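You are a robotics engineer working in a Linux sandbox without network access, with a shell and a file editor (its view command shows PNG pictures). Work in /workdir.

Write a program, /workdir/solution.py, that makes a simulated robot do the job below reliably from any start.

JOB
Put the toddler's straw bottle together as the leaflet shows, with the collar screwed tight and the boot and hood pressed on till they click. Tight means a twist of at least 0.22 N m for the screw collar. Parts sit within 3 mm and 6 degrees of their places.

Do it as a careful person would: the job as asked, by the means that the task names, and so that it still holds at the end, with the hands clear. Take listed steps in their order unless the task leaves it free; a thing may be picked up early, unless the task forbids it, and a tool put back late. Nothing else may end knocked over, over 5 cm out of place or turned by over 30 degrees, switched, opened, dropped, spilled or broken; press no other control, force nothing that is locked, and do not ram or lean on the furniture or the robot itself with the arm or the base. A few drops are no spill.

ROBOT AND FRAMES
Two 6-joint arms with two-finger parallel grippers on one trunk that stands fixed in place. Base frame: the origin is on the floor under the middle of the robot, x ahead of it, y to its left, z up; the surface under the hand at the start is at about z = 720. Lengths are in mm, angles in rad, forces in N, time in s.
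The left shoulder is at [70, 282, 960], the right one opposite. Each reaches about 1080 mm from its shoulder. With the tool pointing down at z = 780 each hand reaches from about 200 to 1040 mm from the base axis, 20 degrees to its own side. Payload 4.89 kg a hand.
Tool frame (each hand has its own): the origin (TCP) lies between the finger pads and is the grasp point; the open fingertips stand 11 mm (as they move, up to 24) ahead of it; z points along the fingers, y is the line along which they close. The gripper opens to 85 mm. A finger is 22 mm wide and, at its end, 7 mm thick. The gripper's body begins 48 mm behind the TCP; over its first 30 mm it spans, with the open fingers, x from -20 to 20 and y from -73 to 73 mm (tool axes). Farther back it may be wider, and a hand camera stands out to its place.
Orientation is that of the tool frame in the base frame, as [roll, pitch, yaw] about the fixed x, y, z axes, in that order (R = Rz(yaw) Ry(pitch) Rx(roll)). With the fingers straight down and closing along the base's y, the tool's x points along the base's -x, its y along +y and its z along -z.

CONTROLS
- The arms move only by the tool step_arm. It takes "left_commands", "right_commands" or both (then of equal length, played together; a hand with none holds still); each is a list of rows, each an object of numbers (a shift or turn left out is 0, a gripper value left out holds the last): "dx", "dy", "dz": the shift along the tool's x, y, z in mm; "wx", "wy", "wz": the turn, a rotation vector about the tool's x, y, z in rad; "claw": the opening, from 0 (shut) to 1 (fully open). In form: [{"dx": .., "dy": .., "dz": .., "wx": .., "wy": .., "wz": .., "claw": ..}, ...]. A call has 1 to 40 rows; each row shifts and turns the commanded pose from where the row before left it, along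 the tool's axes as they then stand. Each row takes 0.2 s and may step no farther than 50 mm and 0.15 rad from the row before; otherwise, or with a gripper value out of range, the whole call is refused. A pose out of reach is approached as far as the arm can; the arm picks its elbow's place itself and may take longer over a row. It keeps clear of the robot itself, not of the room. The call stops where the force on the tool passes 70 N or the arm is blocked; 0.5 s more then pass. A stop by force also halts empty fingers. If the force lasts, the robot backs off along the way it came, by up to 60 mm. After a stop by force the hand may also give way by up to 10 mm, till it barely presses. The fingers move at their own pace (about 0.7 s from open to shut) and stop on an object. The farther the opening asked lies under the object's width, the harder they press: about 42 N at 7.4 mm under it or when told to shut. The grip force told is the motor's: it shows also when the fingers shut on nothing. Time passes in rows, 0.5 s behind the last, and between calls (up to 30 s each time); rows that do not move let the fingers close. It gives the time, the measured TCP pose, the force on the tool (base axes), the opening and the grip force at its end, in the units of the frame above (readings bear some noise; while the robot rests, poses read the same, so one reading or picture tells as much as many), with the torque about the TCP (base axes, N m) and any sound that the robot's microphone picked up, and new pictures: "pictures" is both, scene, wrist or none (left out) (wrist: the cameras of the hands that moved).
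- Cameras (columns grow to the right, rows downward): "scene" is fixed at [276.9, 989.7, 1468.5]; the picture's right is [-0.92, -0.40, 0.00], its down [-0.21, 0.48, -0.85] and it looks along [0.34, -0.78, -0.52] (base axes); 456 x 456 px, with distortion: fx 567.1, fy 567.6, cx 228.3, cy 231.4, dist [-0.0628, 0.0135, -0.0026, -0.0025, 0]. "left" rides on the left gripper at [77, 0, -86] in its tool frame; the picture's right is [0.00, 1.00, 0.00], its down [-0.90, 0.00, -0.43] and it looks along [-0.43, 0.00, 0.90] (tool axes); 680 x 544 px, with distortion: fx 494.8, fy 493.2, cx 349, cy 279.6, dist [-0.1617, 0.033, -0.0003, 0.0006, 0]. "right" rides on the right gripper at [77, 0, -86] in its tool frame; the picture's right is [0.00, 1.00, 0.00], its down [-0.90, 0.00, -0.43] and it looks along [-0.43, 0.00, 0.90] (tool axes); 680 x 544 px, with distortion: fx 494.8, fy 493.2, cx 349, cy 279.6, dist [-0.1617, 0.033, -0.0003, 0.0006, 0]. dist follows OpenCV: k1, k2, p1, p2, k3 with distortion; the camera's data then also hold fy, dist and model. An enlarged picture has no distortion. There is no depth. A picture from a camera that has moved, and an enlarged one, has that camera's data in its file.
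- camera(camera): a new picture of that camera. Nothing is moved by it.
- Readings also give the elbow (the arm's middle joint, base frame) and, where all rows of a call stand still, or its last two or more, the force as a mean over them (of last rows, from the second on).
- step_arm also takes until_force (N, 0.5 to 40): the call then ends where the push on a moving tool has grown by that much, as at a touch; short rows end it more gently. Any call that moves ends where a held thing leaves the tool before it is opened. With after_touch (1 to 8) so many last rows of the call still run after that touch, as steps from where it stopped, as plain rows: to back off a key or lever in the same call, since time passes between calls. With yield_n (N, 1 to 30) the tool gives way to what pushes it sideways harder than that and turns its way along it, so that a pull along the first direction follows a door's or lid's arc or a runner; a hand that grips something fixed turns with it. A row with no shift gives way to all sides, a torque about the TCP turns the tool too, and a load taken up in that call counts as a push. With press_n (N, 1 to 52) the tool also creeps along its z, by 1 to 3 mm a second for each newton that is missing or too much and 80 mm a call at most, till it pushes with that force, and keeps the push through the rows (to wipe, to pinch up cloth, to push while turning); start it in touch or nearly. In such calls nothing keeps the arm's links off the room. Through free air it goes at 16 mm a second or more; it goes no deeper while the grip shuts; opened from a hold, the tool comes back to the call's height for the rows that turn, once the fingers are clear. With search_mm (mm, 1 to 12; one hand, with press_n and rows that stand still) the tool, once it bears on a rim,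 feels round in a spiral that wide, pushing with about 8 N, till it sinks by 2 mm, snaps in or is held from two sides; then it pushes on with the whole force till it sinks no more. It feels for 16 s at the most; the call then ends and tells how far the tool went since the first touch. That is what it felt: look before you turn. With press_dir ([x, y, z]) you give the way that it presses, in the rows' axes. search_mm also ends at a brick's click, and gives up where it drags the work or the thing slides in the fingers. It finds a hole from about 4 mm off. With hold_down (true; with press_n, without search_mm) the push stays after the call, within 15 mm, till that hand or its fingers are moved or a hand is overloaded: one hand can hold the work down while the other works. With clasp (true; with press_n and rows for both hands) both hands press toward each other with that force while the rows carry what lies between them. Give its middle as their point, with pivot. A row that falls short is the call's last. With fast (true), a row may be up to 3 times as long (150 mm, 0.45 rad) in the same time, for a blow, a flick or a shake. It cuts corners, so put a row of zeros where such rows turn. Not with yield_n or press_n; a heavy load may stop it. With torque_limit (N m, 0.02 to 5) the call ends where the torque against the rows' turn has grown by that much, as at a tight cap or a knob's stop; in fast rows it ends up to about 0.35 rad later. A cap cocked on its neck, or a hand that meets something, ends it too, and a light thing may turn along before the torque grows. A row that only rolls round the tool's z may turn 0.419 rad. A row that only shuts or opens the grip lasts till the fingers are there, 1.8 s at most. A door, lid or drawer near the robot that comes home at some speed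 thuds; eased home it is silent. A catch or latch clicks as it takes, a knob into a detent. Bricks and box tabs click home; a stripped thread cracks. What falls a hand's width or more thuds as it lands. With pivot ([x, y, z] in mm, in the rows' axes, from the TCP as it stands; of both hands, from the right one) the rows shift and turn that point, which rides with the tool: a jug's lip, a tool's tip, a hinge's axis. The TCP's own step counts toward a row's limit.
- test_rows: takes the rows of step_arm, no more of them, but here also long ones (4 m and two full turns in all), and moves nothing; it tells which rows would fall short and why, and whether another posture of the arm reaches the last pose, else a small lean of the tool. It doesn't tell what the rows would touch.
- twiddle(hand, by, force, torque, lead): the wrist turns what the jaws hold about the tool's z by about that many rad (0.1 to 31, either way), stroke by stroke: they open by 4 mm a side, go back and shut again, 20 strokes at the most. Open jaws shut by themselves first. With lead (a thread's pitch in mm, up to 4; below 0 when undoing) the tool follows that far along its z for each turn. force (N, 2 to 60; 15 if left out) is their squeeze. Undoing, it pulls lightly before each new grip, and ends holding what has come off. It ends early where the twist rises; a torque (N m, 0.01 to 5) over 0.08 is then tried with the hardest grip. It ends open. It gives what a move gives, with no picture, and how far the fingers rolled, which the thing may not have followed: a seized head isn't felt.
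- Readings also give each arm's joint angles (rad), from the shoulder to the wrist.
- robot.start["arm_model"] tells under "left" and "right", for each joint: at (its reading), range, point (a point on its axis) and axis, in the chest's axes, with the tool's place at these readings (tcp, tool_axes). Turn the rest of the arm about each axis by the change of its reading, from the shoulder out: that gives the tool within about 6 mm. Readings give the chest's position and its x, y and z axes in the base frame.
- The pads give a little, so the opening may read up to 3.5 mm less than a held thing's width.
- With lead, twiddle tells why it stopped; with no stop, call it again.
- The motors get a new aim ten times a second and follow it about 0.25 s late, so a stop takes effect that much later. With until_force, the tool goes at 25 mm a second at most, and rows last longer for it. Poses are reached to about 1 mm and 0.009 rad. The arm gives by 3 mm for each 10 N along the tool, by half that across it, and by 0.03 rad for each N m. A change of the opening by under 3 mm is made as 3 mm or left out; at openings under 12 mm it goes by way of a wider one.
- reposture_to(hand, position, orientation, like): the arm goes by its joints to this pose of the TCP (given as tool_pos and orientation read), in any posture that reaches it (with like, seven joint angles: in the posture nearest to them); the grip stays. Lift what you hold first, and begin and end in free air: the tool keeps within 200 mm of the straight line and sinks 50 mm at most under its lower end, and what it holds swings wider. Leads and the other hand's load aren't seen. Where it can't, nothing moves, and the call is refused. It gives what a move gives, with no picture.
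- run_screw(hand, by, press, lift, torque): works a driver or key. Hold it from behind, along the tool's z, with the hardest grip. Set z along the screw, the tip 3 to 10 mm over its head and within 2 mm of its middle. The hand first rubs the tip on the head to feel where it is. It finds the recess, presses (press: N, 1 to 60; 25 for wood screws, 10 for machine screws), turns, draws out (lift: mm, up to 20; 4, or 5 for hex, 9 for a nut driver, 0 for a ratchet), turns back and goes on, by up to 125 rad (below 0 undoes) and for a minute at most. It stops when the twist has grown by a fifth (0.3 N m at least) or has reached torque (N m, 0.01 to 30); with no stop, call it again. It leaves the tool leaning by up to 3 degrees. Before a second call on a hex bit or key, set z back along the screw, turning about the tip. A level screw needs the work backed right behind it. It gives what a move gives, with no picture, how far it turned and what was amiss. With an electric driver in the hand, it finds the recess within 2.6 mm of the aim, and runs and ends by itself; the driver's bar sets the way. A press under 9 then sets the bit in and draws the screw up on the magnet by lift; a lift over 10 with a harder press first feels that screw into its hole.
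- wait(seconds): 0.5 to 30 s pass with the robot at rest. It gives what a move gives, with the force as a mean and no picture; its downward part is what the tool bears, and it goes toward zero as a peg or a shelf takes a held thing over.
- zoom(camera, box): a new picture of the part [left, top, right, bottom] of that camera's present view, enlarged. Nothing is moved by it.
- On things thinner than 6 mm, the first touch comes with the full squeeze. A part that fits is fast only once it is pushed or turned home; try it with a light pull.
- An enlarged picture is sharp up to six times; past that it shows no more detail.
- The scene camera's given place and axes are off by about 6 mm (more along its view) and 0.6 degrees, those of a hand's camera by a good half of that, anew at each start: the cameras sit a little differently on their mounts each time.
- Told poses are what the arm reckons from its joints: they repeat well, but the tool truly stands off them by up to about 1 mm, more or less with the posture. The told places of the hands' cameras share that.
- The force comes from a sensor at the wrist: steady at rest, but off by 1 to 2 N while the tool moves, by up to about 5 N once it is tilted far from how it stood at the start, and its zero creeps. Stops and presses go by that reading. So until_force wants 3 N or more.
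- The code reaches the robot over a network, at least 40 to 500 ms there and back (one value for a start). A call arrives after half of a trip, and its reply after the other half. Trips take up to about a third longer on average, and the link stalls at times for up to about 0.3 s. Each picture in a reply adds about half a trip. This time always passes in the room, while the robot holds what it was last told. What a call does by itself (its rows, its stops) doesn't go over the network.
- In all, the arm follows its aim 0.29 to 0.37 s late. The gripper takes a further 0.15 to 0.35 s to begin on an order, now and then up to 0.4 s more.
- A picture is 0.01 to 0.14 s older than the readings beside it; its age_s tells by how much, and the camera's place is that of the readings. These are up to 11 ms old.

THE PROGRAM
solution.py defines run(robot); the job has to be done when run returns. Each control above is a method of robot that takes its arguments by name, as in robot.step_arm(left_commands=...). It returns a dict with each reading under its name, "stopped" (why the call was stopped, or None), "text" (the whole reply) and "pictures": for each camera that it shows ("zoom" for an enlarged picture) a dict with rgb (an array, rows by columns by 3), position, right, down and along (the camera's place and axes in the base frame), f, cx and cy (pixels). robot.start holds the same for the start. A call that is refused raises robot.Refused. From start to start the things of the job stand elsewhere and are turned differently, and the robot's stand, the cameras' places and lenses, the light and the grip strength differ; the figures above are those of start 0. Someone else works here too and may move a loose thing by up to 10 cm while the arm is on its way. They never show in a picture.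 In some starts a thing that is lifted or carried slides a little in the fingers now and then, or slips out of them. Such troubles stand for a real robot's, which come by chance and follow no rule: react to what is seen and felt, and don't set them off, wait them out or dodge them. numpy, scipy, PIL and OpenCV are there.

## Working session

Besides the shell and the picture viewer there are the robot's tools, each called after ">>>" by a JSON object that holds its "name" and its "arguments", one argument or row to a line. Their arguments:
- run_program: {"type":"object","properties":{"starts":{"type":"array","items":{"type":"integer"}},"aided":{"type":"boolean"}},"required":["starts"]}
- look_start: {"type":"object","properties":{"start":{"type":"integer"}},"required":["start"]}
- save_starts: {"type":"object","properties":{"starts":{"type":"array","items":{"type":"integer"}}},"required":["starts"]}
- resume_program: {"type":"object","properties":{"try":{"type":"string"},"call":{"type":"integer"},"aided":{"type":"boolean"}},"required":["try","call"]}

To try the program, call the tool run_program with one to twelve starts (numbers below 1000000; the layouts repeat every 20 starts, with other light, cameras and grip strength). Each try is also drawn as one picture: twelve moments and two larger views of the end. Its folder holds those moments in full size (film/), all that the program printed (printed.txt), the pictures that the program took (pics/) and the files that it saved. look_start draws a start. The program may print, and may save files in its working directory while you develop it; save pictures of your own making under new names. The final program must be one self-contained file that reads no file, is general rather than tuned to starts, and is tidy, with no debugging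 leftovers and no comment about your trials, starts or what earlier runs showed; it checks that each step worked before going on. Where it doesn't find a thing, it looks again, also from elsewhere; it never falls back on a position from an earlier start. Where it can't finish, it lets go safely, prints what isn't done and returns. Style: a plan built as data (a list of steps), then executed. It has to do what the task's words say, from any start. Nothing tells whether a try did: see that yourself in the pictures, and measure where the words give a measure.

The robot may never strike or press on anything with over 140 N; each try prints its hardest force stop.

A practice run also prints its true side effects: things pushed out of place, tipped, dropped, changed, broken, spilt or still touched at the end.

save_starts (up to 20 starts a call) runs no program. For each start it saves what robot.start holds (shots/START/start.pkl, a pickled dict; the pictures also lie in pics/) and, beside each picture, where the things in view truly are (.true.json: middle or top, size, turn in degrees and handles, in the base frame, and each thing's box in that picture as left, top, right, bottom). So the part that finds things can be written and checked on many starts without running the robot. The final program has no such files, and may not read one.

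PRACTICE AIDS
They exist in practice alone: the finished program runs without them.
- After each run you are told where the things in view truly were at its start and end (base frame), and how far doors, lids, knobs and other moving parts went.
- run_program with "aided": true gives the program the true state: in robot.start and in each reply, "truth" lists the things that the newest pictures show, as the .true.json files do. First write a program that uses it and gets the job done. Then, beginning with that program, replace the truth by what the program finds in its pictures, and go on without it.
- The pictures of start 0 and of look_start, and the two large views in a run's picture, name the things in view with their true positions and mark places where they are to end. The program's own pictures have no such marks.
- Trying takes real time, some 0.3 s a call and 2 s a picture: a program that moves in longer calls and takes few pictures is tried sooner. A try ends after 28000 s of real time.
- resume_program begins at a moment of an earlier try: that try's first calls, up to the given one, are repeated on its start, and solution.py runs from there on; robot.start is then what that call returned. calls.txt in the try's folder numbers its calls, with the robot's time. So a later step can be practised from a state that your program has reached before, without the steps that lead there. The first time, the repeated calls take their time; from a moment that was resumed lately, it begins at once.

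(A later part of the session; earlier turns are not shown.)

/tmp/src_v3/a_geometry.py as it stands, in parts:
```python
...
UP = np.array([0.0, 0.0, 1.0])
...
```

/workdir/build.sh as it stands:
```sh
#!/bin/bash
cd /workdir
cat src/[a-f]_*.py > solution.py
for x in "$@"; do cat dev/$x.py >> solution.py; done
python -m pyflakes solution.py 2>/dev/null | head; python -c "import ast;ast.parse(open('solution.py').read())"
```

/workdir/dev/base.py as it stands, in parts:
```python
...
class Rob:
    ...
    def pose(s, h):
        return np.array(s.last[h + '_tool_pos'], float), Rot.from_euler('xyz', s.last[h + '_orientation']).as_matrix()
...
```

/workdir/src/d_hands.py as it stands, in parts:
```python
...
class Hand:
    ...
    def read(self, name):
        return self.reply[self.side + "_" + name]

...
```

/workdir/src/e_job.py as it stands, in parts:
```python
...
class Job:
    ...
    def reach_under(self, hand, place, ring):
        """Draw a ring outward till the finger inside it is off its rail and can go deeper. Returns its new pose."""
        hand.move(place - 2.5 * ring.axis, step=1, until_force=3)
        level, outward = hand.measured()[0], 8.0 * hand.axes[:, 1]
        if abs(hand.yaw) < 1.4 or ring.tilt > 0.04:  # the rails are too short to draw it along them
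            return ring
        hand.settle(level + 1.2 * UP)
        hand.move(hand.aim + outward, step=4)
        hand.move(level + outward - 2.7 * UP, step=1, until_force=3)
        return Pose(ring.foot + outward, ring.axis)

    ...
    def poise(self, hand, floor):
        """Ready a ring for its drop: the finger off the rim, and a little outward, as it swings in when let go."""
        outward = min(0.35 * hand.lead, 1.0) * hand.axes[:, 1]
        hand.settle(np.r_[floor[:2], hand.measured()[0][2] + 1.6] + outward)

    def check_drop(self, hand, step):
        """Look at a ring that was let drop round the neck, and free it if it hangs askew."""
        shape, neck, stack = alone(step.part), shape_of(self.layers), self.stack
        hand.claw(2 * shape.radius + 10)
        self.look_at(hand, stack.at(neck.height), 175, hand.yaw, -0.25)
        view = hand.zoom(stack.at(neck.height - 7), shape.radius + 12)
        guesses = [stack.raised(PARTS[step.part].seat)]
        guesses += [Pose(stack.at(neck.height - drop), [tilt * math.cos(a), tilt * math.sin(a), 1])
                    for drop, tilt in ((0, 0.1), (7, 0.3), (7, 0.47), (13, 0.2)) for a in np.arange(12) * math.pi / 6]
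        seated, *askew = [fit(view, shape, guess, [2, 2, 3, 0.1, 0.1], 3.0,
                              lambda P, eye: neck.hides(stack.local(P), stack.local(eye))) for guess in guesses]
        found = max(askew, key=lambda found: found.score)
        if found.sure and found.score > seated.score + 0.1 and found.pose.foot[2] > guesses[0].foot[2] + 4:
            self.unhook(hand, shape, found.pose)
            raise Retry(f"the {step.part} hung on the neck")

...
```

```bash
cd /workdir; cp -r src /tmp/src_v4; python - <<'E'
import re
p='src/e_job.py'; s=open(p).read()
s=s.replace("level + outward - 2.7 * UP","level + outward - 1.7 * UP")
s=s.replace("min(0.35 * hand.lead, 1.0)","min(0.3 * hand.lead, 1.0)")
s=s.replace("""        if found.sure and found.score > seated.score + 0.1 and found.pose.foot[2] > guesses[0].foot[2] + 4:
""","""        rise = found.pose.foot[2] - guesses[0].foot[2]
        if found.sure and rise > 4 and found.score > seated.score + (0.07 if rise > 7 else 0.12):
""")
open(p,'w').write(s)
E
cat dev/debug.py; cat dev/x3.py; cat /tmp/rings.py; cat src/a_geometry.py src/b_parts.py
```

```text
# ================================================================ development only
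import pickle, time
np.set_printoptions(suppress=True, linewidth=200, precision=2)
_n = [0]
_log = open('log.txt', 'w')
def log(*a):
    _log.write(' '.join(str(x) for x in a) + '\n'); _log.flush()
_calls = [0]
def snap(tag, view, items=()):
    im = view.rgb.copy()
    for shape, pose, hidden in items:
        for u in outline(view, shape, pose, hidden)[1]:
            cv2.circle(im, (int(round(u[0]*16)), int(round(u[1]*16))), 11, (255, 0, 255), -1, cv2.LINE_AA, 4)
    cv2.putText(im, f'{_n[0]} {tag}', (5, 20), 0, .6, (255, 255, 255), 2)
    cv2.imwrite(f'dbg_{_n[0]:03d}_{tag}.jpg', im[:, :, ::-1], [1, 80]); _n[0] += 1
    return _n[0] - 1
class _Robot:
    def __init__(self, robot): self._r = robot; self.start = robot.start; self.Refused = robot.Refused
    def __getattr__(self, name):
        def call(**kw):
            r = getattr(self._r, name)(**kw); _calls[0] += 1
            if name == 'step_arm':
                side = 'left' if 'left_commands' in kw else 'right'; rows = kw[side + '_commands']
                opt = {k: v for k, v in kw.items() if 'commands' not in k}
                log(f"  c{_calls[0]} t{r['time_s']} {side[0]} n{len(rows)} {opt or ''} p{r[side+'_tool_pos']} o{np.array(r[side+'_orientation'])} F{r[side+'_ft_force']} Mz{r[side+'_moment'][2]} w{r[side+'_gripper_width']} {(r['stopped'] or '')[:75]} {r.get('heard', '')}")
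            return r
        return call
_fit = fit
import sys
_drops = []
def fit(view, shape, pose, slack, search=0.0, hidden=None):
    f = _fit(view, shape, pose, slack, search, hidden); caller = sys._getframe(1).f_code.co_name
    if caller == '<listcomp>': caller = sys._getframe(2).f_code.co_name
    if caller == 'check_drop':
        _drops.append(f)
        if len(_drops) == 49:
            b = max(_drops[1:], key=lambda f: f.score); k = snap('drop', view, [(shape, b.pose, hidden)])
            log(f'  #{k} drop seated {_drops[0].score:.2f} {_drops[0].pose.foot} askew {b.score:.2f} {b.pose.foot} {b.pose.axis}'); _drops.clear()
    if caller in ('measure', 'sits_right'):
        name = '+'.join(shape.shown)[:20]
        k = snap('see_' + name, view, [(shape, f.pose, hidden)]); top = max(p[:, 1].max() for p in shape.shown.values())
        log(f'  #{k} c{_calls[0]} {dict(measure='meas', sits_right='insp')[caller]} {name} {f.pose.foot} dtop {f.pose.at(top) - pose.at(top)} ax {f.pose.axis[:2] * 1000} sup {f.support:.2f} fill {f.fill:.2f}')
    return f
_zoom = Hand.zoom
def _z(self, points, margin):
    self._view = _zoom(self, points, margin); return self._view
Hand.zoom = _z
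_check = Hand.measure_load
def _c(self, *a):
    name = self.load.name; f = _check(self, *a); p = f.pose
    k = snap('held_' + name, self._view, [(alone(name), p, fingers_hide(self._view, self.opening))])
    log(f'  #{k} c{_calls[0]} held {name} {p.foot} ax {p.axis[:2] * 1000} in tool {self.load.pose.foot} {self.load.pose.axis[:2] * 1000} foot {f.footing:.2f} sup {f.support:.2f} fill {f.fill:.2f}')
    return f
Hand.measure_load = _c
_solve = solve_mount
def solve_mount(shape, pose, views):
    r = _solve(shape, pose, views); log('  mount', r[0][:3], r[0][3:6] * 1000, r[0][6:], r[1].foot, r[2]); return r
_hb, _pb = handles_bearing, print_bearing
def handles_bearing(view, pose, *a):
    snap('bearing', view); r = _hb(view, pose, *a); log('  handles bearing', math.degrees(r)); return r
def print_bearing(view, pose):
    snap('print', view); r = _pb(view, pose); log('  print bearing', r and math.degrees(r)); return r
_carry = Job.carry_out
def _co(self, step):
    log(f'== {step.title} (call {_calls[0]})'); self._step = step
    state = dict(loose={k: (p.foot, p.axis) for k, p in self.loose.items()}, layers=self.layers, stack=None if self.stack is None else self.stack.foot,
                 bearing=self.bearing, mounts={s: h.mount for s, h in self.hands.items()}, call=_calls[0], index=globals().get("FULL", PLAN).index(step))
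    pickle.dump(state, open(f'state_{_calls[0]:04d}.pkl', 'wb'))
    return _carry(self, step)
Job.carry_out = _co
_print = print
def print(*a):
    log('!!', *a); _print(f'c{_calls[0]}', *a)
_run = run
def run(robot):
    t = time.process_time(); _run(_Robot(robot)); log('cpu', time.process_time() - t)
_poise = Job.poise
def _po(self, hand, floor):
    c = _calls[0]; z = hand.measured()[0][2]; _poise(self, hand, floor)
    log(f'  POISE lead {hand.lead:.1f} nudges {_calls[0] - c} off', ((hand.measured()[0] - floor) @ hand.axes)[:2], f'up {hand.measured()[0][2] - z:.1f}')
Job.poise = _po

COUNT = 24
_insert = Job.insert
def _ins(self, hand, step):
    rng = np.random.default_rng(int(time.time()))
    hand.lift(930 - hand.aim[2])
    home = hand.aim.copy(); last = None
    for k in range(COUNT if self.attempt == 0 else 0):
        hand.move(home + (k % 2 == 0) * np.array([-45, -190, 0]) + rng.uniform(-5, 5, 3))
        f = hand.measure_load(3.0, 0.2)
        now = np.r_[hand.load.pose.foot, hand.load.pose.axis[:2] * 100]
        if last is None or np.abs(now - last).max() > 0.6 or k == COUNT - 1:
            _print(k, now, hand.opening, hand.read("gripper_force"), round(f.support, 2)); last = now
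    _insert(self, hand, step)
Job.insert = _ins
import re,glob,sys,numpy as np
np.set_printoptions(suppress=True, precision=2)
for f in sorted(sum([glob.glob(f'runs/{a}*/log.txt') for a in sys.argv[1:]],[])):
    t=open(f).read()
    if '== put the neck ring' not in t: continue
    t=t[t.index('== put the neck ring'):]; pos=None; floor=None; out=None; w=None; rel=None
    for l in t.split('\n'):
        m=re.search(r' p\[(.*?)\] o\[(.*?)\].* w([\d.]+)',l)
        if m:
            pos=np.array(m[1].split(','),float); yaw=float(m[2].split()[2]); w=float(m[3])
            if floor is not None and rel is None and w>10: rel=pos
        m=re.search(r'held ring \[(.*?)\] ax \[(.*?)\] in tool \[(.*?)\]',l)
        if m: held=np.array(m[1].split(),float); at=pos; intool=np.array(m[3].split(),float)
        m=re.search(r'meas bottle \[(.*?)\] dtop .* ax \[(.*?)\]',l)
        if m and rel is None:
            b=np.array(m[1].split(),float); b[:2]+=np.array(m[2].split(),float)*.14; floor=at+b-held; y=np.array([np.sin(yaw),-np.cos(yaw)])
        m=re.search(r'drop seated (\S+) \[(.*?)\] askew (\S+) \[(.*?)\] \[(.*?)\]',l)
        if m:
            o=(rel-floor)[:2]; ax=np.array(m[5].split(),float)[:2]; hung=float(m[3])-float(m[1])>.1 and float(m[4].split()[2])-b[2]-115>7
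            print(f.split('/')[1], f'lead {24-intool[2]:.1f} out {o@y:5.2f} side {o@[y[1],-y[0]]:5.2f} tips {rel[2]-24-b[2]-135:.1f} x {intool[0]:.1f}', ('HUNG high side out %.2f side %.2f'%(-ax@y, -ax@[y[1],-y[0]])) if hung else '', m[1], m[3]); break
"""Puts the toddler's straw bottle together as its leaflet shows.

Every part is a body of revolution. The hand cameras find a part by its colour and measure it by laying its known
section on the edges in a picture. Lengths are in mm, angles in rad, forces in N and torques in N m.
"""

import math
from dataclasses import dataclass
from functools import lru_cache

import cv2
import numpy as np
from scipy.optimize import least_squares
from scipy.spatial.transform import Rotation

# ---------------------------------------------------------------- geometry

UP = np.array([0.0, 0.0, 1.0])


def turn(vector):
    return Rotation.from_rotvec(vector).as_matrix()


def turn_vector(matrix):
    return Rotation.from_matrix(matrix).as_rotvec()


def unit(v):
    return v / np.linalg.norm(v, axis=-1, keepdims=True)


def align(a, b):
    """The shortest rotation that takes the direction a to b."""
    cross = np.cross(a, b)
    size = np.linalg.norm(cross)
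    if size < 1e-9:
        return np.eye(3) if a @ b > 0 else turn(math.pi * unit(np.cross(a, [0.6, 0.8, 0.1])))
    return turn(cross / size * math.atan2(size, a @ b))


def fingers_down(yaw=0.0, lean=0.0):
    """Tool axes with the fingers down, leaned away from the camera's side and turned about the vertical."""
    return turn([0, 0, yaw]) @ turn([0, -lean, 0]) @ np.diag([-1.0, 1.0, -1.0])


class Pose:
    """Where a turned part is: the middle of its foot and the direction of its axis."""

    def __init__(self, foot, axis=UP):
        self.foot, self.axis = np.array(foot, float), unit(np.array(axis, float))
        self.frame = align(UP, self.axis)

    def at(self, height):
        return self.foot + height * self.axis

    def world(self, P):
        return P @ self.frame.T + self.foot

    def local(self, P):
        return (P - self.foot) @ self.frame

    def moved(self, step, pivot=0.0):
        axis = turn(self.frame @ [step[3], step[4], 0]) @ self.axis
        return Pose(self.at(pivot) + step[:3] - pivot * axis, axis)

    def raised(self, height):
        return Pose(self.at(height), self.axis)

    def righted(self, height):
        """The upright pose that agrees with this one at a height."""
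        return Pose(self.at(height) - height * UP)

    def carried(self, origin, axes):
        """This pose, given in a frame, in the frame round that one."""
        return Pose(origin + axes @ self.foot, axes @ self.axis)

    def seen_from(self, origin, axes):
        return Pose((self.foot - origin) @ axes, self.axis @ axes)

    @property
    def tilt(self):
        return math.acos(np.clip(self.axis[2], -1, 1))


# ---------------------------------------------------------------- the parts

# Each colour is a range of log(R / B) and one of log(R B / G^2).
COLOURS = {
    "green": ((-0.6, 0.25), (-3.0, -0.6)),
    "yellow": ((0.8, 4.0), (-4.0, -0.55)),
    "red": ((0.8, 2.2), (0.12, 1.0)),
    "pink": ((0.05, 0.7), (0.1, 0.55)),
    "blue": ((-1.2, -0.12), (-0.12, 0.3)),
    "pale blue": ((-0.7, 0.06), (-0.3, 0.1)),
    "white": ((-0.2, 0.42), (-0.15, 0.1)),
}


@dataclass(frozen=True)
class Part:
    colour: str
    section: tuple  # (radius, height[, "crease"]), counter-clockwise
    seat: float  # height of its foot over the boot's in the finished bottle
    rests: tuple  # heights over the table at which it may stand while loose
    mark: tuple  # (height, radius) of its most telling patch of colour
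    grip: tuple = ()  # (height of the fingertips over its foot, width there, squeeze)
    proud: float = 0.0  # how far it stands over its seat till it is pressed or screwed home
    press: float = 0.0  # the opening at which both fingertips bear on its top
    hang: tuple = (0.0, 0.0)  # (depth, radius) of what hangs below its foot


C = "crease"
PARTS = {
    "boot": Part("green", ((0, 0), (28.2, 0), (31, 2.8), (31, 26, C), (28.8, 26, C), (27.4, 24.6, C), (27.4, 5),
                           (0, 5)), seat=0, rests=(0, 4), mark=(15, 31)),
    "bottle": Part("pale blue", ((0, 0), (24.4, 0), (26.3, 0.8), (27.05, 2.6), (27.05, 102.3), (26.5, 103.5),
                                 (25.3, 104), (20.45, 104), (20.45, 130, C), (17.55, 130, C), (17.55, 3), (0, 3)),
                   seat=5, rests=(4, 0), mark=(105, 27), grip=(106, 41, 10), proud=1.3, press=31),
    "handles": Part("yellow", ((22.3, 0), (27.5, 0), (27.5, 5.9, C), (21.25, 5.9, C), (21.25, 1)),
                    seat=109, rests=(66,), mark=(3, 33), grip=(-1, 55, 5), hang=(58, 61)),
    "ring": Part("red", ((22, 0), (25.3, 0), (25.5, 0.2), (25.5, 3.8), (25.3, 4), (22, 4), (21.3, 3.3), (21.3, 0.7)),
                 seat=115, rests=(12, 4, 0), mark=(2, 32), grip=(0, 6.5, 6.5)),
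    "disc": Part("white", ((4.15, 0), (15, 0), (16.8, 2.9), (16.8, 12), (20.3, 12), (20.3, 14.75, C), (8, 14.75),
                           (8, 23.9), (6.9, 25), (5.4, 25, C), (4.15, 23.75, C)),
                 seat=123, rests=(4, 0), mark=(15, 20), grip=(16, 16, 5)),
    "straw": Part("green", ((0, 0), (3.5, 0), (3.5, 129.8), (6, 129.8), (6, 140.8), (4.9, 142), (2.45, 142, C),
                            (2.45, 141), (0, 141)), seat=18, rests=(4,), mark=(136, 7), grip=(131, 12, 5)),
    "spout": Part("pink", ((9, 0), (20.3, 0), (20.3, 2.85, C), (12, 2.85), (12, 23.3), (5.6, 40.5), (3.95, 42.2),
                           (2, 42.2, C), (2, 30), (9, 22)), seat=138, rests=(4, 0), mark=(12, 20), grip=(6, 24, 5)),
    "collar": Part("blue", ((21, 0), (26.05, 0), (26.05, 24.7), (24.85, 25.9), (19.55, 25.9), (19.55, 30.9, C),
                            (18.6, 32), (13.2, 32, C), (13.2, 22.6), (21, 22.6)),
                   seat=119, rests=(4, 0), mark=(18, 28), grip=(8, 52, 10), proud=8),
    "hood": Part("yellow", ((20, 0), (23.6, 0), (23.6, 33.6), (23.3, 36), (22.35, 38.3), (20.85, 40.2), (18.9, 41.7),
                            (16.7, 42.6), (14.25, 43), (0, 43), (0, 41), (20, 38)),
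                 seat=145, rests=(4, 0), mark=(22, 24), grip=(12, 47, 5), proud=1.2),
    "stand": Part("white", ((0, 0), (8, 0), (8, 42), (0, 42)), seat=0, rests=(4,), mark=(40, 8)),
}


class Shape:
    """Parts on one axis, each at its height. Those shown give edges and faces; all of them hide what lies behind."""

    CELL = 0.1

    def __init__(self, layers, shown):
        sections = {name: np.array([p[:2] for p in PARTS[name].section]) + [0.0, z] for name, z in layers}
        self.layers = layers
        self.shown = {name: sections[name] for name in shown}
        self.radius, self.height = np.vstack(list(sections.values())).max(0)
        self.floor = min(z for _, z in layers) - 2.0
        solid = np.zeros([int(size / self.CELL) + 21 for size in (self.height - self.floor, self.radius)], np.uint8)
        for points in sections.values():
            cv2.fillPoly(solid, [np.round((points - [0, self.floor]) / self.CELL).astype(np.int32)], 1)
        self.solid = cv2.erode(solid, np.ones((5, 5), np.uint8)) > 0

    def hides(self, P, eye, reach=None):
        """Which points, in the shape's frame, lie behind it."""
        steps = np.r_[0.4:4:0.4, 4:reach or math.hypot(self.height - self.floor, 2 * self.radius):1.0]
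        Q = P[:, None] + unit(eye - P)[:, None] * steps[:, None]
        col = (np.hypot(Q[..., 0], Q[..., 1]) / self.CELL).astype(int).clip(0, self.solid.shape[1] - 1)
        row = ((Q[..., 2] - self.floor) / self.CELL).astype(int).clip(0, self.solid.shape[0] - 1)
        return self.solid[row, col].any(1)

    def sides(self):
        """Each side of each shown section: part, corner's index, corner, run, and its normal and the last one's."""
        for name, points in self.shown.items():
            runs = np.roll(points, -1, 0) - points
            normals = unit(runs[:, ::-1] * [1, -1])
            for i in range(len(points)):
                yield PARTS[name], i, points[i], runs[i], normals[i], normals[i - 1]

    def edges(self, eye, spacing=1.2):
        """Points and tangents of the creases and outlines that show from eye, in the shape's frame."""
        eye_r, eye_angle = math.hypot(eye[0], eye[1]) + 1e-6, math.atan2(eye[1], eye[0])
        points, tangents = [], []
        for part, i, (r, z), run, normal, last_normal in self.sides():
            if r > 0:
                a = np.linspace(0, 2 * math.pi, max(20, int(2 * math.pi * r / spacing)), endpoint=False)
                before, after = (n[0] * (eye_r * np.cos(a - eye_angle) - r) + n[1] * (eye[2] - z) > 0
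                                 for n in (last_normal, normal))
                a = a[(before != after) | (before & (len(part.section[i]) > 2))]
                points.append(np.c_[r * np.cos(a), r * np.sin(a), z + 0 * a])
                tangents.append(np.c_[-np.sin(a), np.cos(a), 0 * a])
            length = np.linalg.norm(run)
            if normal[0] > 0.1 and length > 2.5:
                cosine = (r - normal[1] * (eye[2] - z) / normal[0]) / eye_r
                if abs(cosine) < 1:
                    count = max(1, int(length / spacing * math.sqrt(eye_r / np.linalg.norm(eye - [0, 0, z]))))
                    line = [r, z] + run * ((np.arange(count) + 0.5) / count)[:, None]
                    for a in (eye_angle - math.acos(cosine), eye_angle + math.acos(cosine)):
                        spread = np.array([[math.cos(a), math.sin(a), 0], [0, 0, 1]])
                        points.append(line @ spread)
                        tangents.append(np.tile(run / length @ spread, (count, 1)))
        P, T = np.vstack(points), np.vstack(tangents)
        visible = ~self.hides(P, eye)
        return P[visible], T[visible]

    def faces(self, eye):
        """Points on the outer faces that show from eye, with the area that each stands for and its colour."""
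        a = np.linspace(0, 2 * math.pi, 36, endpoint=False)
        out = np.c_[np.cos(a), np.sin(a), 0 * a]
        points, areas, colours = [], [], []
        for part, _, corner, run, normal, _ in self.sides():
            count = math.ceil(np.linalg.norm(run) / 6)
            for r, z in corner + run * ((np.arange(count) + 0.5) / count)[:, None]:
                P = r * out + z * UP
                facing = (unit(eye - P) * (normal[0] * out + normal[1] * UP)).sum(1)
                points.append(P)
                areas.append(facing * r * np.linalg.norm(run) / count * (normal[0] > -0.1))
                colours += [part.colour] * len(P)
        P, area = np.vstack(points), np.concatenate(areas)
        visible = area > 0
        visible[visible] = ~self.hides(P[visible], eye)
        return P[visible], area[visible], np.array(colours)[visible]


@lru_cache(maxsize=64)
def shape_of(layers, shown=None):
    return Shape(layers, shown or tuple(name for name, _ in layers))


def alone(name):
    return shape_of(((name, 0.0),))


def standing(name):
    """A loose part as it stands on its tray: the straw has its foot in a stand."""
    return shape_of((("stand", 0.0), (name, 0.0)), (name,)) if name == "straw" else alone(name)
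```

```bash
cd /workdir; cat src/c_pictures.py; ls runs | tail -30
```

```text
# ---------------------------------------------------------------- pictures

CAMERA_PLACE = np.array([77.0, 0.0, -86.3])
CAMERA_AXES = turn([0, -math.asin(0.43), 0]) @ np.array([[0.0, -1, 0], [1, 0, 0], [0, 0, 1]])


class View:
    """A hand camera's picture. mount: its measured shift and turn in its own axes, and its told place's bias."""

    def __init__(self, picture, mount=np.zeros(9)):
        self.rgb = np.ascontiguousarray(picture["rgb"])
        self.told_eye = np.array(picture["position"], float)
        self.told_axes = Rotation.from_matrix(np.array([picture[k] for k in ("right", "down", "along")]).T).as_matrix()
        self.focal = np.array([picture["f"], picture.get("fy", picture["f"])], float)
        self.centre = np.array([picture["cx"], picture["cy"]], float)
        self.dist = None if picture.get("dist") is None else np.array(picture["dist"], float)
        self.size = np.array(self.rgb.shape[1::-1])
        self.smooth = cv2.GaussianBlur(self.rgb.astype(np.float32), (0, 0), 0.9)
        self.set_mount(mount)

    def set_mount(self, mount):
        self.eye = self.told_eye - mount[6:] + self.told_axes @ mount[:3]
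        self.axes = self.told_axes @ turn(mount[3:6])
        self.tool_axes = self.told_axes @ CAMERA_AXES.T
        self.tool = self.told_eye - mount[6:] - self.tool_axes @ CAMERA_PLACE

    def project(self, P):
        d = (P - self.eye) @ self.axes
        depth = np.maximum(d[..., 2], 1.0)
        x, y = d[..., 0] / depth, d[..., 1] / depth
        if self.dist is not None:
            k1, k2, p1, p2, k3 = self.dist
            r2 = np.minimum(x * x + y * y, 1.5)
            g = 1 + r2 * (k1 + r2 * (k2 + r2 * k3))
            x, y = x * g + 2 * p1 * x * y + p2 * (r2 + 2 * x * x), y * g + p1 * (r2 + 2 * y * y) + 2 * p2 * x * y
        return np.stack([x, y], -1) * self.focal + self.centre

    def rays(self, uv):
        xy = (np.array(uv, float).reshape(-1, 2) - self.centre) / self.focal
        if self.dist is not None:
            xy = cv2.undistortPoints(xy[:, None], np.eye(3), self.dist)[:, 0]
        return unit(np.c_[xy, np.ones(len(xy))] @ self.axes.T)

    def on_level(self, uv, z):
        rays = self.rays(uv)
        return self.eye + rays * ((z - self.eye[2]) / rays[:, 2])[:, None]

    def inside(self, uv, margin=2):
        return ((uv >= margin) & (uv <= self.size - 1 - margin)).all(-1)

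    def scale(self, point):
        """Pixels to the millimetre at a point."""
        return self.focal[0] / max((point - self.eye) @ self.axes[:, 2], 1.0)

    def sample(self, uv, image=None):
        uv = uv.astype(np.float32)
        return cv2.remap(self.smooth if image is None else image, uv[..., 0], uv[..., 1], cv2.INTER_LINEAR,
                         borderMode=cv2.BORDER_REPLICATE)


def outline(view, shape, pose, hidden=None, spacing=1.2):
    """The part's edges that a view should show: points in the part's frame, pixels, and normals in the picture."""
    P, T = shape.edges(pose.local(view.eye), spacing)
    uv = view.project(pose.world(P))
    along = unit(view.project(pose.world(P + 0.01 * T)) - uv + 1e-12)
    keep = view.inside(uv)
    if hidden is not None:
        keep &= ~hidden(pose.world(P), view.eye)
    return P[keep], uv[keep], (along[:, ::-1] * [1, -1])[keep]


def nearest_edges(view, uv, normals, reach):
    """For each pixel: the offset along its normal to the most telling edge within reach, and that edge's strength."""
    span = int(math.ceil(reach)) + 2
    offsets = np.arange(-span, span + 0.25, 0.5)
    line = view.sample(uv[:, None] + normals[:, None] * offsets[:, None])
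    slope = np.linalg.norm(line[:, 2:] - line[:, :-2], axis=-1)
    left, mid, right = slope[:, :-2], slope[:, 1:-1], slope[:, 2:]
    offsets = offsets[2:-2]
    worth = np.sqrt(mid) * (mid >= left) * (mid > right) * np.exp(-(offsets / reach) ** 2)
    best = worth.argmax(1)
    left, mid, right, worth = (a[np.arange(len(uv)), best] for a in (left, mid, right, worth))
    fine = 0.25 * (left - right) / np.minimum(left - 2 * mid + right, -1e-6)
    return offsets[best] + fine.clip(-0.5, 0.5), mid * (worth > 0)


def best_shift(view, uv, normals, reach):
    """The shift in the picture, within reach, that lays the edges best on those that it shows."""
    shrink = min(1.0, 14.0 / reach)
    image = cv2.resize(view.smooth, None, fx=shrink, fy=shrink, interpolation=cv2.INTER_AREA)
    gx, gy = cv2.Sobel(image, cv2.CV_32F, 1, 0) / 8, cv2.Sobel(image, cv2.CV_32F, 0, 1) / 8
    tensor = np.dstack([(gx * gx).sum(2), 2 * (gx * gy).sum(2), (gy * gy).sum(2)])
    span = int(reach * shrink) + 1
    shifts = np.mgrid[-span:span + 1, -span:span + 1].reshape(2, -1).T
    J = view.sample(((uv + 0.5) * shrink - 0.5)[:, None] + shifts, tensor)
    nx, ny = normals[:, :1], normals[:, 1:]
    across = J[..., 0] * nx * nx + J[..., 1] * nx * ny + J[..., 2] * ny * ny
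    total = J[..., 0] + J[..., 2] + 1.0
    score = ((across / total).clip(0, 1) ** 2 * np.minimum(total, 400) ** 0.25).sum(0)
    return shifts[score.argmax()] / shrink


def has_colour(rgb, colour):
    r, g, b = np.moveaxis(np.log(rgb + 3.0), -1, 0)
    (cool, warm), (greenish, rosy) = COLOURS[colour]
    return (r - b > cool) & (r - b < warm) & (r + b - 2 * g > greenish) & (r + b - 2 * g < rosy)


def colour_fill(view, shape, pose, hidden=None):
    """The share of the shape's visible faces that the picture shows in their colour."""
    P, area, colours = shape.faces(pose.local(view.eye))
    uv = view.project(pose.world(P))
    keep = view.inside(uv)
    if hidden is not None and keep.any():
        keep &= ~hidden(pose.world(P), view.eye)
    if not keep.any():
        return 0.0
    rgb, area, colours = view.sample(uv[None, keep])[0], area[keep], colours[keep]
    return sum(area[(colours == c) & has_colour(rgb, c)].sum() for c in set(colours)) / area.sum()


@dataclass
class Fit:
    """A pose as found by its edges, and the shares of its edges, lowest edges and colour that the picture shows."""

    pose: Pose
    support: float = 0.0
    footing: float = 0.0
    fill: float = 0.0
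    match: tuple = ()

    @property
    def score(self):
        return self.support - 0.5 * max(0.0, 0.5 - self.fill)

    @property
    def sure(self):
        return self.score > 0.75

    @property
    def holds(self):
        """Enough for a thing that is known to be there, whatever its colour looks like."""
        return self.support > 0.62


def fit(view, shape, pose, slack, search=0.0, hidden=None):
    """Lay a shape on the edges in a view. slack: how far (x, y, z, two tilts) may plausibly be off."""
    slack = np.array(slack, float)
    pivot = 0.9 * max(points[:, 1].max() for points in shape.shown.values())
    _, uv, normals = outline(view, shape, pose, hidden)
    if search and len(uv) >= 20:
        anchor = pose.at(pivot)
        ray = view.rays(view.project(anchor) + best_shift(view, uv, normals, search * view.scale(anchor)))[0]
        across = np.eye(3) - np.outer(ray, ray)
        weight = np.diag(0.01 / slack[:3] ** 2)
        pose = Pose(pose.foot + np.linalg.solve(across + weight, across @ (view.eye - anchor)), pose.axis)
    start, step = pose, np.zeros(5)
    for reach in (1.6, 1.0, 0.7, 0.5, 0.35, 0.35):
        P, uv, normals = outline(view, shape, pose, hidden)
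        if len(P) < 20:
            return Fit(pose)
        scale = view.scale(pose.at(pivot))
        offset, strength = nearest_edges(view, uv, normals, max(reach * scale, 1.5))
        weight = np.sqrt(np.clip((strength - 1.0) / 8.0, 0, 1)) / max(0.3 * reach * scale, 0.5)
        match = (view, P, uv + normals * offset[:, None], normals, weight)
        step = least_squares(lambda x: np.r_[softened(edge_misfit(match, start.moved(x, pivot))), 3 * x / slack],
                             step, x_scale=[1, 1, 1, 0.02, 0.02], max_nfev=8, method="lm").x
        pose = start.moved(step, pivot)
    good = (strength > 2.0) & (np.abs(offset) < max(0.3 * scale, 0.8))
    footing = (good * np.minimum(strength / 12.0, 1.0))[P[:, 2] < P[:, 2].min() + 0.3]
    return Fit(pose, good.mean(), footing.mean(), colour_fill(view, shape, pose, hidden), match)


def fit_at_any_depth(view, shape, pose, slack, search, hidden=None):
    """The best of some fits along the line of sight, for a camera whose place is not well known."""
    ray = unit(pose.at(shape.height) - view.eye)
    return max((fit(view, shape, Pose(pose.foot + depth * ray), slack, search, hidden) for depth in range(-20, 21, 5)),
               key=lambda found: found.score)


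def edge_misfit(match, pose):
    view, P, seen, normals, weight = match
    return ((view.project(pose.world(P)) - seen) * normals).sum(1) * weight


def softened(error):
    return np.sign(error) * np.sqrt(np.log1p(error * error))


def patches(view, name, level, count=4):
    """The places on a level where a wide picture shows most of a part's colour, in a patch of its size."""
    part = PARTS[name]
    mask = has_colour(view.smooth, part.colour)
    size = 0.6 * part.mark[1] * view.focal[0] / max(view.eye[2] - level, 100.0)
    if part.colour == "white":
        grey = view.rgb[..., 1]
        mask &= view.smooth[..., 1] > 1.12 * cv2.medianBlur(grey, 2 * int(3 * size) + 1)
    mask = mask.astype(np.float32)
    blob = cv2.GaussianBlur(mask, (0, 0), size) - 0.7 * cv2.GaussianBlur(mask, (0, 0), 2.2 * size)
    rows, cols = np.nonzero((blob >= cv2.dilate(blob, np.ones((int(3 * size),) * 2))) & (blob > 0.03))
    uv = np.c_[cols, rows][np.argsort(-blob[rows, cols])[:count]]
    if len(uv) == 0:
        return []
    return [P for P, ray in zip(view.on_level(uv, level), view.rays(uv)) if ray[2] < -0.3]


def sightings(view, shape, floor, hidden):
    """Where a wide picture may show a shape standing on a level, the likeliest first."""
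    fits = []
    for name, z in [layer for layer in shape.layers if layer[0] in shape.shown][-3:]:
        height, radius = PARTS[name].mark
        for P in patches(view, name, floor + z + height):
            guess = Pose([P[0], P[1], floor])
            fits.append(fit(view, shape, guess, [30, 30, 0.2, 0.003, 0.003], max(radius, 12), hidden))
    return sorted((f for f in fits if f.score > 0.35), key=lambda f: -f.score)


def nearest_turn(angle, near, period):
    """The angle, give or take whole periods, that lies nearest to another."""
    return near + (angle - near + period / 2) % period - period / 2


def handles_bearing(view, pose):
    """The bearing, give or take half a turn, in which the handles stand out from their ring at a pose."""
    a, r = np.meshgrid(np.radians(np.arange(0, 360, 0.5)), np.arange(30.0, 45.0))
    uv = view.project(pose.world(np.stack([r * np.cos(a), r * np.sin(a), 3 + 0 * a], -1)))
    yellow = (has_colour(view.sample(uv), "yellow") & view.inside(uv)).mean(0) ** 10
    mean = (yellow * np.exp(2j * a[0])).sum()
    if abs(mean) < max(8.0, 0.6 * yellow.sum()):
        raise Retry("the handles do not show which way they point")
    return np.angle(mean) / 2


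def print_bearing(view, pose):
    """The bearing, give or take a quarter turn, that the handles are to have by the sheep printed on the bottle."""
    eye = pose.local(view.eye)
    a, z = np.meshgrid(math.atan2(eye[1], eye[0]) + np.radians(np.arange(-56, 56, 0.5)), np.arange(63.0, 66.1, 0.5))
    grey = view.sample(view.project(pose.world(np.stack([27 * np.cos(a), 27 * np.sin(a), z], -1)))).mean((0, 2))
    heads = grey < 0.55 * np.median(grey)
    mean = np.exp(4j * a[0, heads]).sum()
    return np.angle(mean) / 4 - math.radians(22.5) if abs(mean) > max(8.0, 0.7 * heads.sum()) else None


048_start137
048_start139
049_start125
050_start125
051_start125
052_start125
053_start125
054_start125
055_start125
056_start125
057_start125
058_start108
059_start108
060_start108
061_start108
062_start108
063_start108
064_start108
065_start144
065_start146
065_start148
065_start151
065_start153
065_start154
065_start156
065_start158
065_start160
065_start163
065_start165
065_start172
```

```bash
cd /workdir; ./build.sh; awk 'length>120' solution.py; wc solution.py; grep -n "debug\|pickle\|open(" solution.py | head
```

```text
 1294  7773 63714 solution.py
```

>>> {"name": "run_program", "arguments": {
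  "starts": [180,181,182,183,184,185,186,187,188,189,190,191]
}}

```text
start 180: the program ran to its end; ended at 572 s after 395 calls; force stops 0; side effects: none; picture: runs/066_start180/film.png
truly, at the start (base frame, mm): bottle boot middle [654.0, 79.0, 733.0], turned 163.0 degrees; handle ring middle [830.0, 258.0, 760.0], turned -85.0 degrees; neck ring middle [708.0, 212.0, 734.0], turned 5.0 degrees; straw disc middle [660.0, -79.0, 736.0], turned -4.0 degrees; valve straw middle [814.0, -179.0, 795.0], turned -4.0 degrees; drinking spout middle [654.0, -169.0, 745.0], turned -4.0 degrees; toddler bottle middle [700.0, 307.0, 789.0], turned -85.0 degrees; screw collar middle [740.0, -84.0, 740.0], turned -4.0 degrees; spout hood middle [821.0, -95.0, 745.0], turned -4.0 degrees; lid parts tray middle [737.0, -129.0, 742.0], turned -94.0 degrees; straw bottle tray middle [764.0, 262.0, 756.0], turned -85.0 degrees
truly, at the end (base frame, mm): bottle boot middle [655.0, 79.0, 733.0], turned 162.0 degrees; handle ring middle [655.0, 79.0, 803.0], turned -84.0 degrees; neck ring middle [656.0, 79.0, 837.0], turned 0.0 degrees; straw disc middle [655.0, 79.0, 855.0], turned -5.0 degrees; toddler bottle middle [656.0, 79.0, 790.0], turned -87.0 degrees; screw collar middle [656.0, 79.0, 855.0], turned -13.0 degrees; spout hood middle [656.0, 79.0, 886.0], turned -4.0 degrees
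The bottle is put together.

start 181: the program ran to its end; ended at 572 s after 397 calls; force stops 0; side effects: none; picture: runs/066_start181/film.png
truly, at the start (base frame, mm): bottle boot middle [679.0, 22.0, 733.0], turned -142.0 degrees; handle ring middle [829.0, 206.0, 760.0], turned -85.0 degrees; neck ring middle [708.0, 161.0, 734.0], turned 5.0 degrees; straw disc middle [668.0, -155.0, 736.0], turned 3.0 degrees; valve straw middle [833.0, -237.0, 795.0], turned 3.0 degrees; drinking spout middle [673.0, -244.0, 745.0], turned 3.0 degrees; toddler bottle middle [700.0, 256.0, 789.0], turned -85.0 degrees; screw collar middle [748.0, -151.0, 740.0], turned 3.0 degrees; spout hood middle [830.0, -152.0, 745.0], turned 3.0 degrees; lid parts tray middle [750.0, -196.0, 742.0], turned -87.0 degrees; straw bottle tray middle [764.0, 211.0, 756.0], turned -85.0 degrees
truly, at the end (base frame, mm): bottle boot middle [680.0, 22.0, 733.0], turned -143.0 degrees; handle ring middle [680.0, 22.0, 803.0], turned -83.0 degrees; neck ring middle [680.0, 22.0, 837.0], turned 3.0 degrees; toddler bottle middle [680.0, 22.0, 790.0], turned -83.0 degrees; screw collar middle [680.0, 22.0, 855.0], turned -4.0 degrees; spout hood middle [680.0, 22.0, 886.0], turned 3.0 degrees
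The bottle is put together.

start 182: the program ran to its end; ended at 621 s after 398 calls; force stops 0; side effects: none; picture: runs/066_start182/film.png
truly, at the start (base frame, mm): bottle boot middle [658.0, 25.0, 733.0], turned -5.0 degrees; handle ring middle [805.0, 219.0, 760.0], turned -83.0 degrees; neck ring middle [685.0, 169.0, 734.0], turned 7.0 degrees; straw disc middle [655.0, -166.0, 736.0], turned -1.0 degrees; valve straw middle [814.0, -258.0, 795.0], turned -1.0 degrees; drinking spout middle [654.0, -256.0, 745.0], turned -1.0 degrees; toddler bottle middle [673.0, 263.0, 789.0], turned -83.0 degrees; screw collar middle [735.0, -167.0, 740.0], turned -1.0 degrees; spout hood middle [817.0, -173.0, 745.0], turned -1.0 degrees; straw bottle tray middle [739.0, 221.0, 756.0], turned -83.0 degrees; lid parts tray middle [734.0, -212.0, 742.0], turned -91.0 degrees; straw bottle leaflet middle [998.0, -59.0, 853.0], turned -89.0 degrees
truly, at the end (base frame, mm): bottle boot middle [660.0, 25.0, 733.0], turned -6.0 degrees; handle ring middle [660.0, 25.0, 803.0], turned -78.0 degrees; neck ring middle [659.0, 25.0, 837.0], turned -2.0 degrees; toddler bottle middle [660.0, 25.0, 790.0], turned -80.0 degrees; screw collar middle [660.0, 25.0, 855.0], turned -7.0 degrees; spout hood middle [660.0, 25.0, 886.0], turned -8.0 degrees
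The bottle is put together.

start 183: the program ran to its end; ended at 732 s after 415 calls; force stops 0; side effects: none; picture: runs/066_start183/film.png
truly, at the start (base frame, mm): bottle boot middle [696.0, 2.0, 733.0], turned -52.0 degrees; handle ring middle [820.0, 204.0, 760.0], turned -84.0 degrees; neck ring middle [700.0, 155.0, 734.0], turned 6.0 degrees; straw disc middle [656.0, -121.0, 736.0], turned -15.0 degrees; valve straw middle [786.0, -251.0, 795.0], turned -15.0 degrees; drinking spout middle [632.0, -208.0, 745.0], turned -15.0 degrees; toddler bottle middle [689.0, 249.0, 789.0], turned -84.0 degrees; screw collar middle [733.0, -143.0, 740.0], turned -15.0 degrees; spout hood middle [811.0, -169.0, 745.0], turned -15.0 degrees; lid parts tray middle [721.0, -186.0, 742.0], turned -105.0 degrees; straw bottle tray middle [755.0, 206.0, 756.0], turned -84.0 degrees
truly, at the end (base frame, mm): bottle boot middle [697.0, 1.0, 733.0], turned -53.0 degrees; handle ring middle [697.0, 1.0, 803.0], turned -84.0 degrees; neck ring middle [698.0, 1.0, 837.0], turned -1.0 degrees; straw disc middle [698.0, 1.0, 856.0], turned -17.0 degrees; toddler bottle middle [697.0, 1.0, 790.0], turned -84.0 degrees; screw collar middle [697.0, 1.0, 855.0], turned -24.0 degrees; spout hood middle [697.0, 1.0, 887.0], turned -15.0 degrees
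Trouble with the step 'put the spout on': the fingers did not shut on the spout.
The bottle is put together.

start 184: the program ran to its end; ended at 661 s after 395 calls; force stops 0; side effects: none; picture: runs/066_start184/film.png
truly, at the start (base frame, mm): bottle boot middle [613.0, 139.0, 733.0], turned -169.0 degrees; handle ring middle [765.0, 297.0, 760.0], turned -92.0 degrees; neck ring middle [639.0, 266.0, 734.0], turned -2.0 degrees; straw disc middle [615.0, -68.0, 736.0], turned 0.0 degrees; valve straw middle [775.0, -159.0, 795.0], turned 0.0 degrees; drinking spout middle [615.0, -158.0, 745.0], turned 0.0 degrees; toddler bottle middle [642.0, 361.0, 789.0], turned -92.0 degrees; screw collar middle [695.0, -68.0, 740.0], turned 0.0 degrees; spout hood middle [777.0, -74.0, 745.0], turned 0.0 degrees; straw bottle tray middle [700.0, 309.0, 756.0], turned -92.0 degrees; lid parts tray middle [695.0, -113.0, 742.0], turned -90.0 degrees; straw bottle leaflet middle [951.0, 67.0, 853.0], turned -88.0 degrees
truly, at the end (base frame, mm): bottle boot middle [613.0, 140.0, 733.0], turned -169.0 degrees; handle ring middle [613.0, 140.0, 803.0], turned -92.0 degrees; neck ring middle [613.0, 140.0, 837.0], turned 4.0 degrees; straw disc middle [613.0, 140.0, 855.0], turned -1.0 degrees; toddler bottle middle [613.0, 140.0, 790.0], turned -92.0 degrees; screw collar middle [613.0, 140.0, 855.0], turned -7.0 degrees; spout hood middle [613.0, 140.0, 886.0], turned 0.0 degrees; straw bottle tray middle [700.0, 309.0, 756.0], turned -92.0 degrees
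The bottle is put together.

start 185: the program ran to its end; ended at 590 s after 400 calls; force stops 0; side effects: none; picture: runs/066_start185/film.png
truly, at the start (base frame, mm): bottle boot middle [694.0, 55.0, 733.0], turned 82.0 degrees; handle ring middle [868.0, 248.0, 760.0], turned -94.0 degrees; neck ring middle [741.0, 221.0, 734.0], turned -4.0 degrees; straw disc middle [717.0, -99.0, 736.0], turned -3.0 degrees; valve straw middle [873.0, -196.0, 795.0], turned -3.0 degrees; drinking spout middle [713.0, -189.0, 745.0], turned -3.0 degrees; toddler bottle middle [748.0, 316.0, 789.0], turned -94.0 degrees; screw collar middle [797.0, -103.0, 740.0], turned -3.0 degrees; spout hood middle [879.0, -111.0, 745.0], turned -3.0 degrees; straw bottle tray middle [804.0, 262.0, 756.0], turned -94.0 degrees; lid parts tray middle [795.0, -148.0, 742.0], turned -93.0 degrees
truly, at the end (base frame, mm): bottle boot middle [695.0, 55.0, 733.0], turned 82.0 degrees; handle ring middle [695.0, 55.0, 803.0], turned -94.0 degrees; neck ring middle [695.0, 55.0, 837.0], turned 6.0 degrees; straw disc middle [695.0, 55.0, 855.0], turned -6.0 degrees; toddler bottle middle [695.0, 55.0, 790.0], turned -94.0 degrees; screw collar middle [695.0, 55.0, 855.0], turned -11.0 degrees; spout hood middle [695.0, 55.0, 886.0], turned -9.0 degrees
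The bottle is put together.

start 186: the program ran to its end; ended at 665 s after 398 calls; force stops 0; side effects: none; picture: runs/066_start186/film.png
truly, at the start (base frame, mm): bottle boot middle [644.0, 69.0, 733.0], turned 115.0 degrees; handle ring middle [802.0, 257.0, 760.0], turned -86.0 degrees; neck ring middle [680.0, 213.0, 734.0], turned 4.0 degrees; straw disc middle [665.0, -96.0, 736.0], turned 0.0 degrees; valve straw middle [825.0, -187.0, 795.0], turned 0.0 degrees; drinking spout middle [665.0, -186.0, 745.0], turned 0.0 degrees; toddler bottle middle [672.0, 307.0, 789.0], turned -86.0 degrees; screw collar middle [745.0, -96.0, 740.0], turned 0.0 degrees; spout hood middle [827.0, -102.0, 745.0], turned 0.0 degrees; straw bottle tray middle [736.0, 262.0, 756.0], turned -86.0 degrees; lid parts tray middle [745.0, -141.0, 742.0], turned -90.0 degrees
truly, at the end (base frame, mm): bottle boot middle [645.0, 69.0, 733.0], turned 115.0 degrees; handle ring middle [645.0, 69.0, 803.0], turned -90.0 degrees; neck ring middle [645.0, 69.0, 837.0], turned 6.0 degrees; straw disc middle [645.0, 69.0, 855.0], turned -2.0 degrees; toddler bottle middle [645.0, 69.0, 790.0], turned -86.0 degrees; screw collar middle [645.0, 69.0, 855.0], turned -6.0 degrees; spout hood middle [645.0, 69.0, 886.0], turned 0.0 degrees
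The bottle is put together.

start 187: the program ran to its end; ended at 650 s after 417 calls; force stops 0; side effects: none; picture: runs/066_start187/film.png
truly, at the start (base frame, mm): bottle boot middle [730.0, 126.0, 733.0], turned -113.0 degrees; handle ring middle [840.0, 312.0, 760.0], turned -79.0 degrees; neck ring middle [724.0, 254.0, 734.0], turned 11.0 degrees; straw disc middle [691.0, -45.0, 736.0], turned -2.0 degrees; valve straw middle [848.0, -140.0, 795.0], turned -2.0 degrees; drinking spout middle [688.0, -135.0, 745.0], turned -2.0 degrees; toddler bottle middle [706.0, 347.0, 789.0], turned -79.0 degrees; screw collar middle [771.0, -48.0, 740.0], turned -2.0 degrees; spout hood middle [853.0, -55.0, 745.0], turned -2.0 degrees; straw bottle tray middle [774.0, 310.0, 756.0], turned -79.0 degrees; lid parts tray middle [770.0, -93.0, 742.0], turned -92.0 degrees
truly, at the end (base frame, mm): bottle boot middle [701.0, 108.0, 733.0], turned -132.0 degrees; handle ring middle [701.0, 109.0, 803.0], turned -98.0 degrees; neck ring middle [701.0, 109.0, 837.0], turned 10.0 degrees; straw disc middle [701.0, 108.0, 855.0], turned -3.0 degrees; drinking spout middle [701.0, 108.0, 878.0], turned -3.0 degrees; toddler bottle middle [701.0, 108.0, 790.0], turned -98.0 degrees; screw collar middle [701.0, 108.0, 855.0], turned -10.0 degrees; spout hood middle [701.0, 108.0, 886.0], turned -1.0 degrees
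The bottle is put together.

start 188: the program ran to its end; ended at 631 s after 401 calls; force stops 0; side effects: none; picture: runs/066_start188/film.png
truly, at the start (base frame, mm): bottle boot middle [740.0, -37.0, 733.0], turned 74.0 degrees; handle ring middle [800.0, 179.0, 760.0], turned -85.0 degrees; neck ring middle [679.0, 134.0, 734.0], turned 5.0 degrees; straw disc middle [644.0, -153.0, 736.0], turned 0.0 degrees; valve straw middle [803.0, -245.0, 795.0], turned 0.0 degrees; drinking spout middle [644.0, -243.0, 745.0], turned 0.0 degrees; toddler bottle middle [671.0, 228.0, 789.0], turned -85.0 degrees; screw collar middle [724.0, -154.0, 740.0], turned 0.0 degrees; spout hood middle [806.0, -160.0, 745.0], turned 0.0 degrees; straw bottle tray middle [735.0, 183.0, 756.0], turned -85.0 degrees; lid parts tray middle [724.0, -199.0, 742.0], turned -90.0 degrees
truly, at the end (base frame, mm): bottle boot middle [740.0, -39.0, 733.0], turned 75.0 degrees; handle ring middle [741.0, -39.0, 803.0], turned -89.0 degrees; neck ring middle [741.0, -39.0, 837.0], turned -2.0 degrees; toddler bottle middle [740.0, -39.0, 790.0], turned -84.0 degrees; screw collar middle [740.0, -39.0, 855.0], turned -7.0 degrees; spout hood middle [740.0, -39.0, 887.0], turned 0.0 degrees
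The bottle is put together.

start 189: the program ran to its end; ended at 623 s after 417 calls; force stops 0; side effects: none; picture: runs/066_start189/film.png
truly, at the start (base frame, mm): bottle boot middle [743.0, 102.0, 733.0], turned 152.0 degrees; handle ring middle [846.0, 318.0, 760.0], turned -85.0 degrees; neck ring middle [725.0, 272.0, 734.0], turned 5.0 degrees; straw disc middle [707.0, -35.0, 736.0], turned -2.0 degrees; valve straw middle [864.0, -130.0, 795.0], turned -2.0 degrees; drinking spout middle [704.0, -125.0, 745.0], turned -2.0 degrees; toddler bottle middle [717.0, 367.0, 789.0], turned -85.0 degrees; screw collar middle [787.0, -37.0, 740.0], turned -2.0 degrees; spout hood middle [869.0, -45.0, 745.0], turned -2.0 degrees; straw bottle tray middle [781.0, 322.0, 756.0], turned -85.0 degrees; lid parts tray middle [785.0, -82.0, 742.0], turned -92.0 degrees
truly, at the end (base frame, mm): bottle boot middle [715.0, 93.0, 733.0], turned 145.0 degrees; handle ring middle [715.0, 92.0, 803.0], turned -97.0 degrees; neck ring middle [715.0, 92.0, 837.0], turned -4.0 degrees; straw disc middle [715.0, 93.0, 855.0], turned -3.0 degrees; valve straw middle [715.0, 92.0, 809.0], turned -2.0 degrees; drinking spout middle [715.0, 92.0, 879.0], turned -2.0 degrees; toddler bottle middle [715.0, 93.0, 790.0], turned -92.0 degrees; screw collar middle [715.0, 93.0, 855.0], turned -8.0 degrees; spout hood middle [715.0, 93.0, 886.0], turned -2.0 degrees
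The bottle is put together.

start 190: the program ran to its end; ended at 706 s after 415 calls; force stops 0; side effects: none; picture: runs/066_start190/film.png
truly, at the start (base frame, mm): bottle boot middle [687.0, 3.0, 733.0], turned 69.0 degrees; handle ring middle [801.0, 189.0, 760.0], turned -86.0 degrees; neck ring middle [679.0, 146.0, 734.0], turned 4.0 degrees; straw disc middle [647.0, -142.0, 736.0], turned 1.0 degrees; valve straw middle [809.0, -229.0, 795.0], turned 1.0 degrees; drinking spout middle [649.0, -232.0, 745.0], turned 1.0 degrees; toddler bottle middle [673.0, 241.0, 789.0], turned -86.0 degrees; screw collar middle [727.0, -140.0, 740.0], turned 1.0 degrees; spout hood middle [809.0, -144.0, 745.0], turned 1.0 degrees; straw bottle tray middle [736.0, 195.0, 756.0], turned -86.0 degrees; lid parts tray middle [728.0, -185.0, 742.0], turned -89.0 degrees; straw bottle leaflet middle [985.0, 74.0, 853.0], turned -91.0 degrees
truly, at the end (base frame, mm): bottle boot middle [687.0, 2.0, 733.0], turned 68.0 degrees; handle ring middle [687.0, 2.0, 803.0], turned -88.0 degrees; neck ring middle [688.0, 2.0, 837.0], turned -1.0 degrees; straw disc middle [688.0, 2.0, 855.0], turned 2.0 degrees; toddler bottle middle [688.0, 2.0, 790.0], turned -87.0 degrees; screw collar middle [688.0, 2.0, 855.0], turned -6.0 degrees; spout hood middle [688.0, 2.0, 886.0], turned 1.0 degrees
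Trouble with the step 'put the neck ring on': the ring hung on the neck.
The bottle is put together.

start 191: the program ran to its end; ended at 603 s after 400 calls; force stops 0; side effects: none; picture: runs/066_start191/film.png
truly, at the start (base frame, mm): bottle boot middle [643.0, -21.0, 733.0], turned 45.0 degrees; handle ring middle [822.0, 181.0, 760.0], turned -85.0 degrees; neck ring middle [701.0, 134.0, 734.0], turned 5.0 degrees; straw disc middle [669.0, -146.0, 736.0], turned 0.0 degrees; valve straw middle [828.0, -236.0, 795.0], turned 0.0 degrees; drinking spout middle [668.0, -236.0, 745.0], turned 0.0 degrees; toddler bottle middle [692.0, 229.0, 789.0], turned -85.0 degrees; screw collar middle [749.0, -146.0, 740.0], turned 0.0 degrees; spout hood middle [831.0, -151.0, 745.0], turned 0.0 degrees; lid parts tray middle [749.0, -191.0, 742.0], turned -90.0 degrees; straw bottle tray middle [756.0, 185.0, 756.0], turned -85.0 degrees
truly, at the end (base frame, mm): bottle boot middle [644.0, -19.0, 733.0], turned 46.0 degrees; handle ring middle [644.0, -19.0, 803.0], turned -89.0 degrees; neck ring middle [644.0, -20.0, 837.0], turned -1.0 degrees; straw disc middle [643.0, -19.0, 856.0], turned -2.0 degrees; toddler bottle middle [644.0, -19.0, 790.0], turned -84.0 degrees; screw collar middle [644.0, -19.0, 855.0], turned -7.0 degrees; spout hood middle [644.0, -19.0, 887.0], turned 0.0 degrees
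The bottle is put together.
```

```bash
cd /workdir; ls runs/066_start190; tail -5 runs/066_start190/calls.txt | cut -c1-300; cat runs/066_start190/printed.txt; cmp <(cat src/[a-f]_*.py) solution.py && echo same; grep -n "wz" runs/066_start190/calls.txt | tail -8 | cut -c1-400
```

```text
calls.txt
film
film.png
pics
printed.txt
solution.py
411 698.6 s step_arm
412 698.9 s zoom
413 700.2 s step_arm
414 702.1 s step_arm
415 705.9 s step_arm
Trouble with the step 'put the neck ring on': the ring hung on the neck.
The bottle is put together.
same
```

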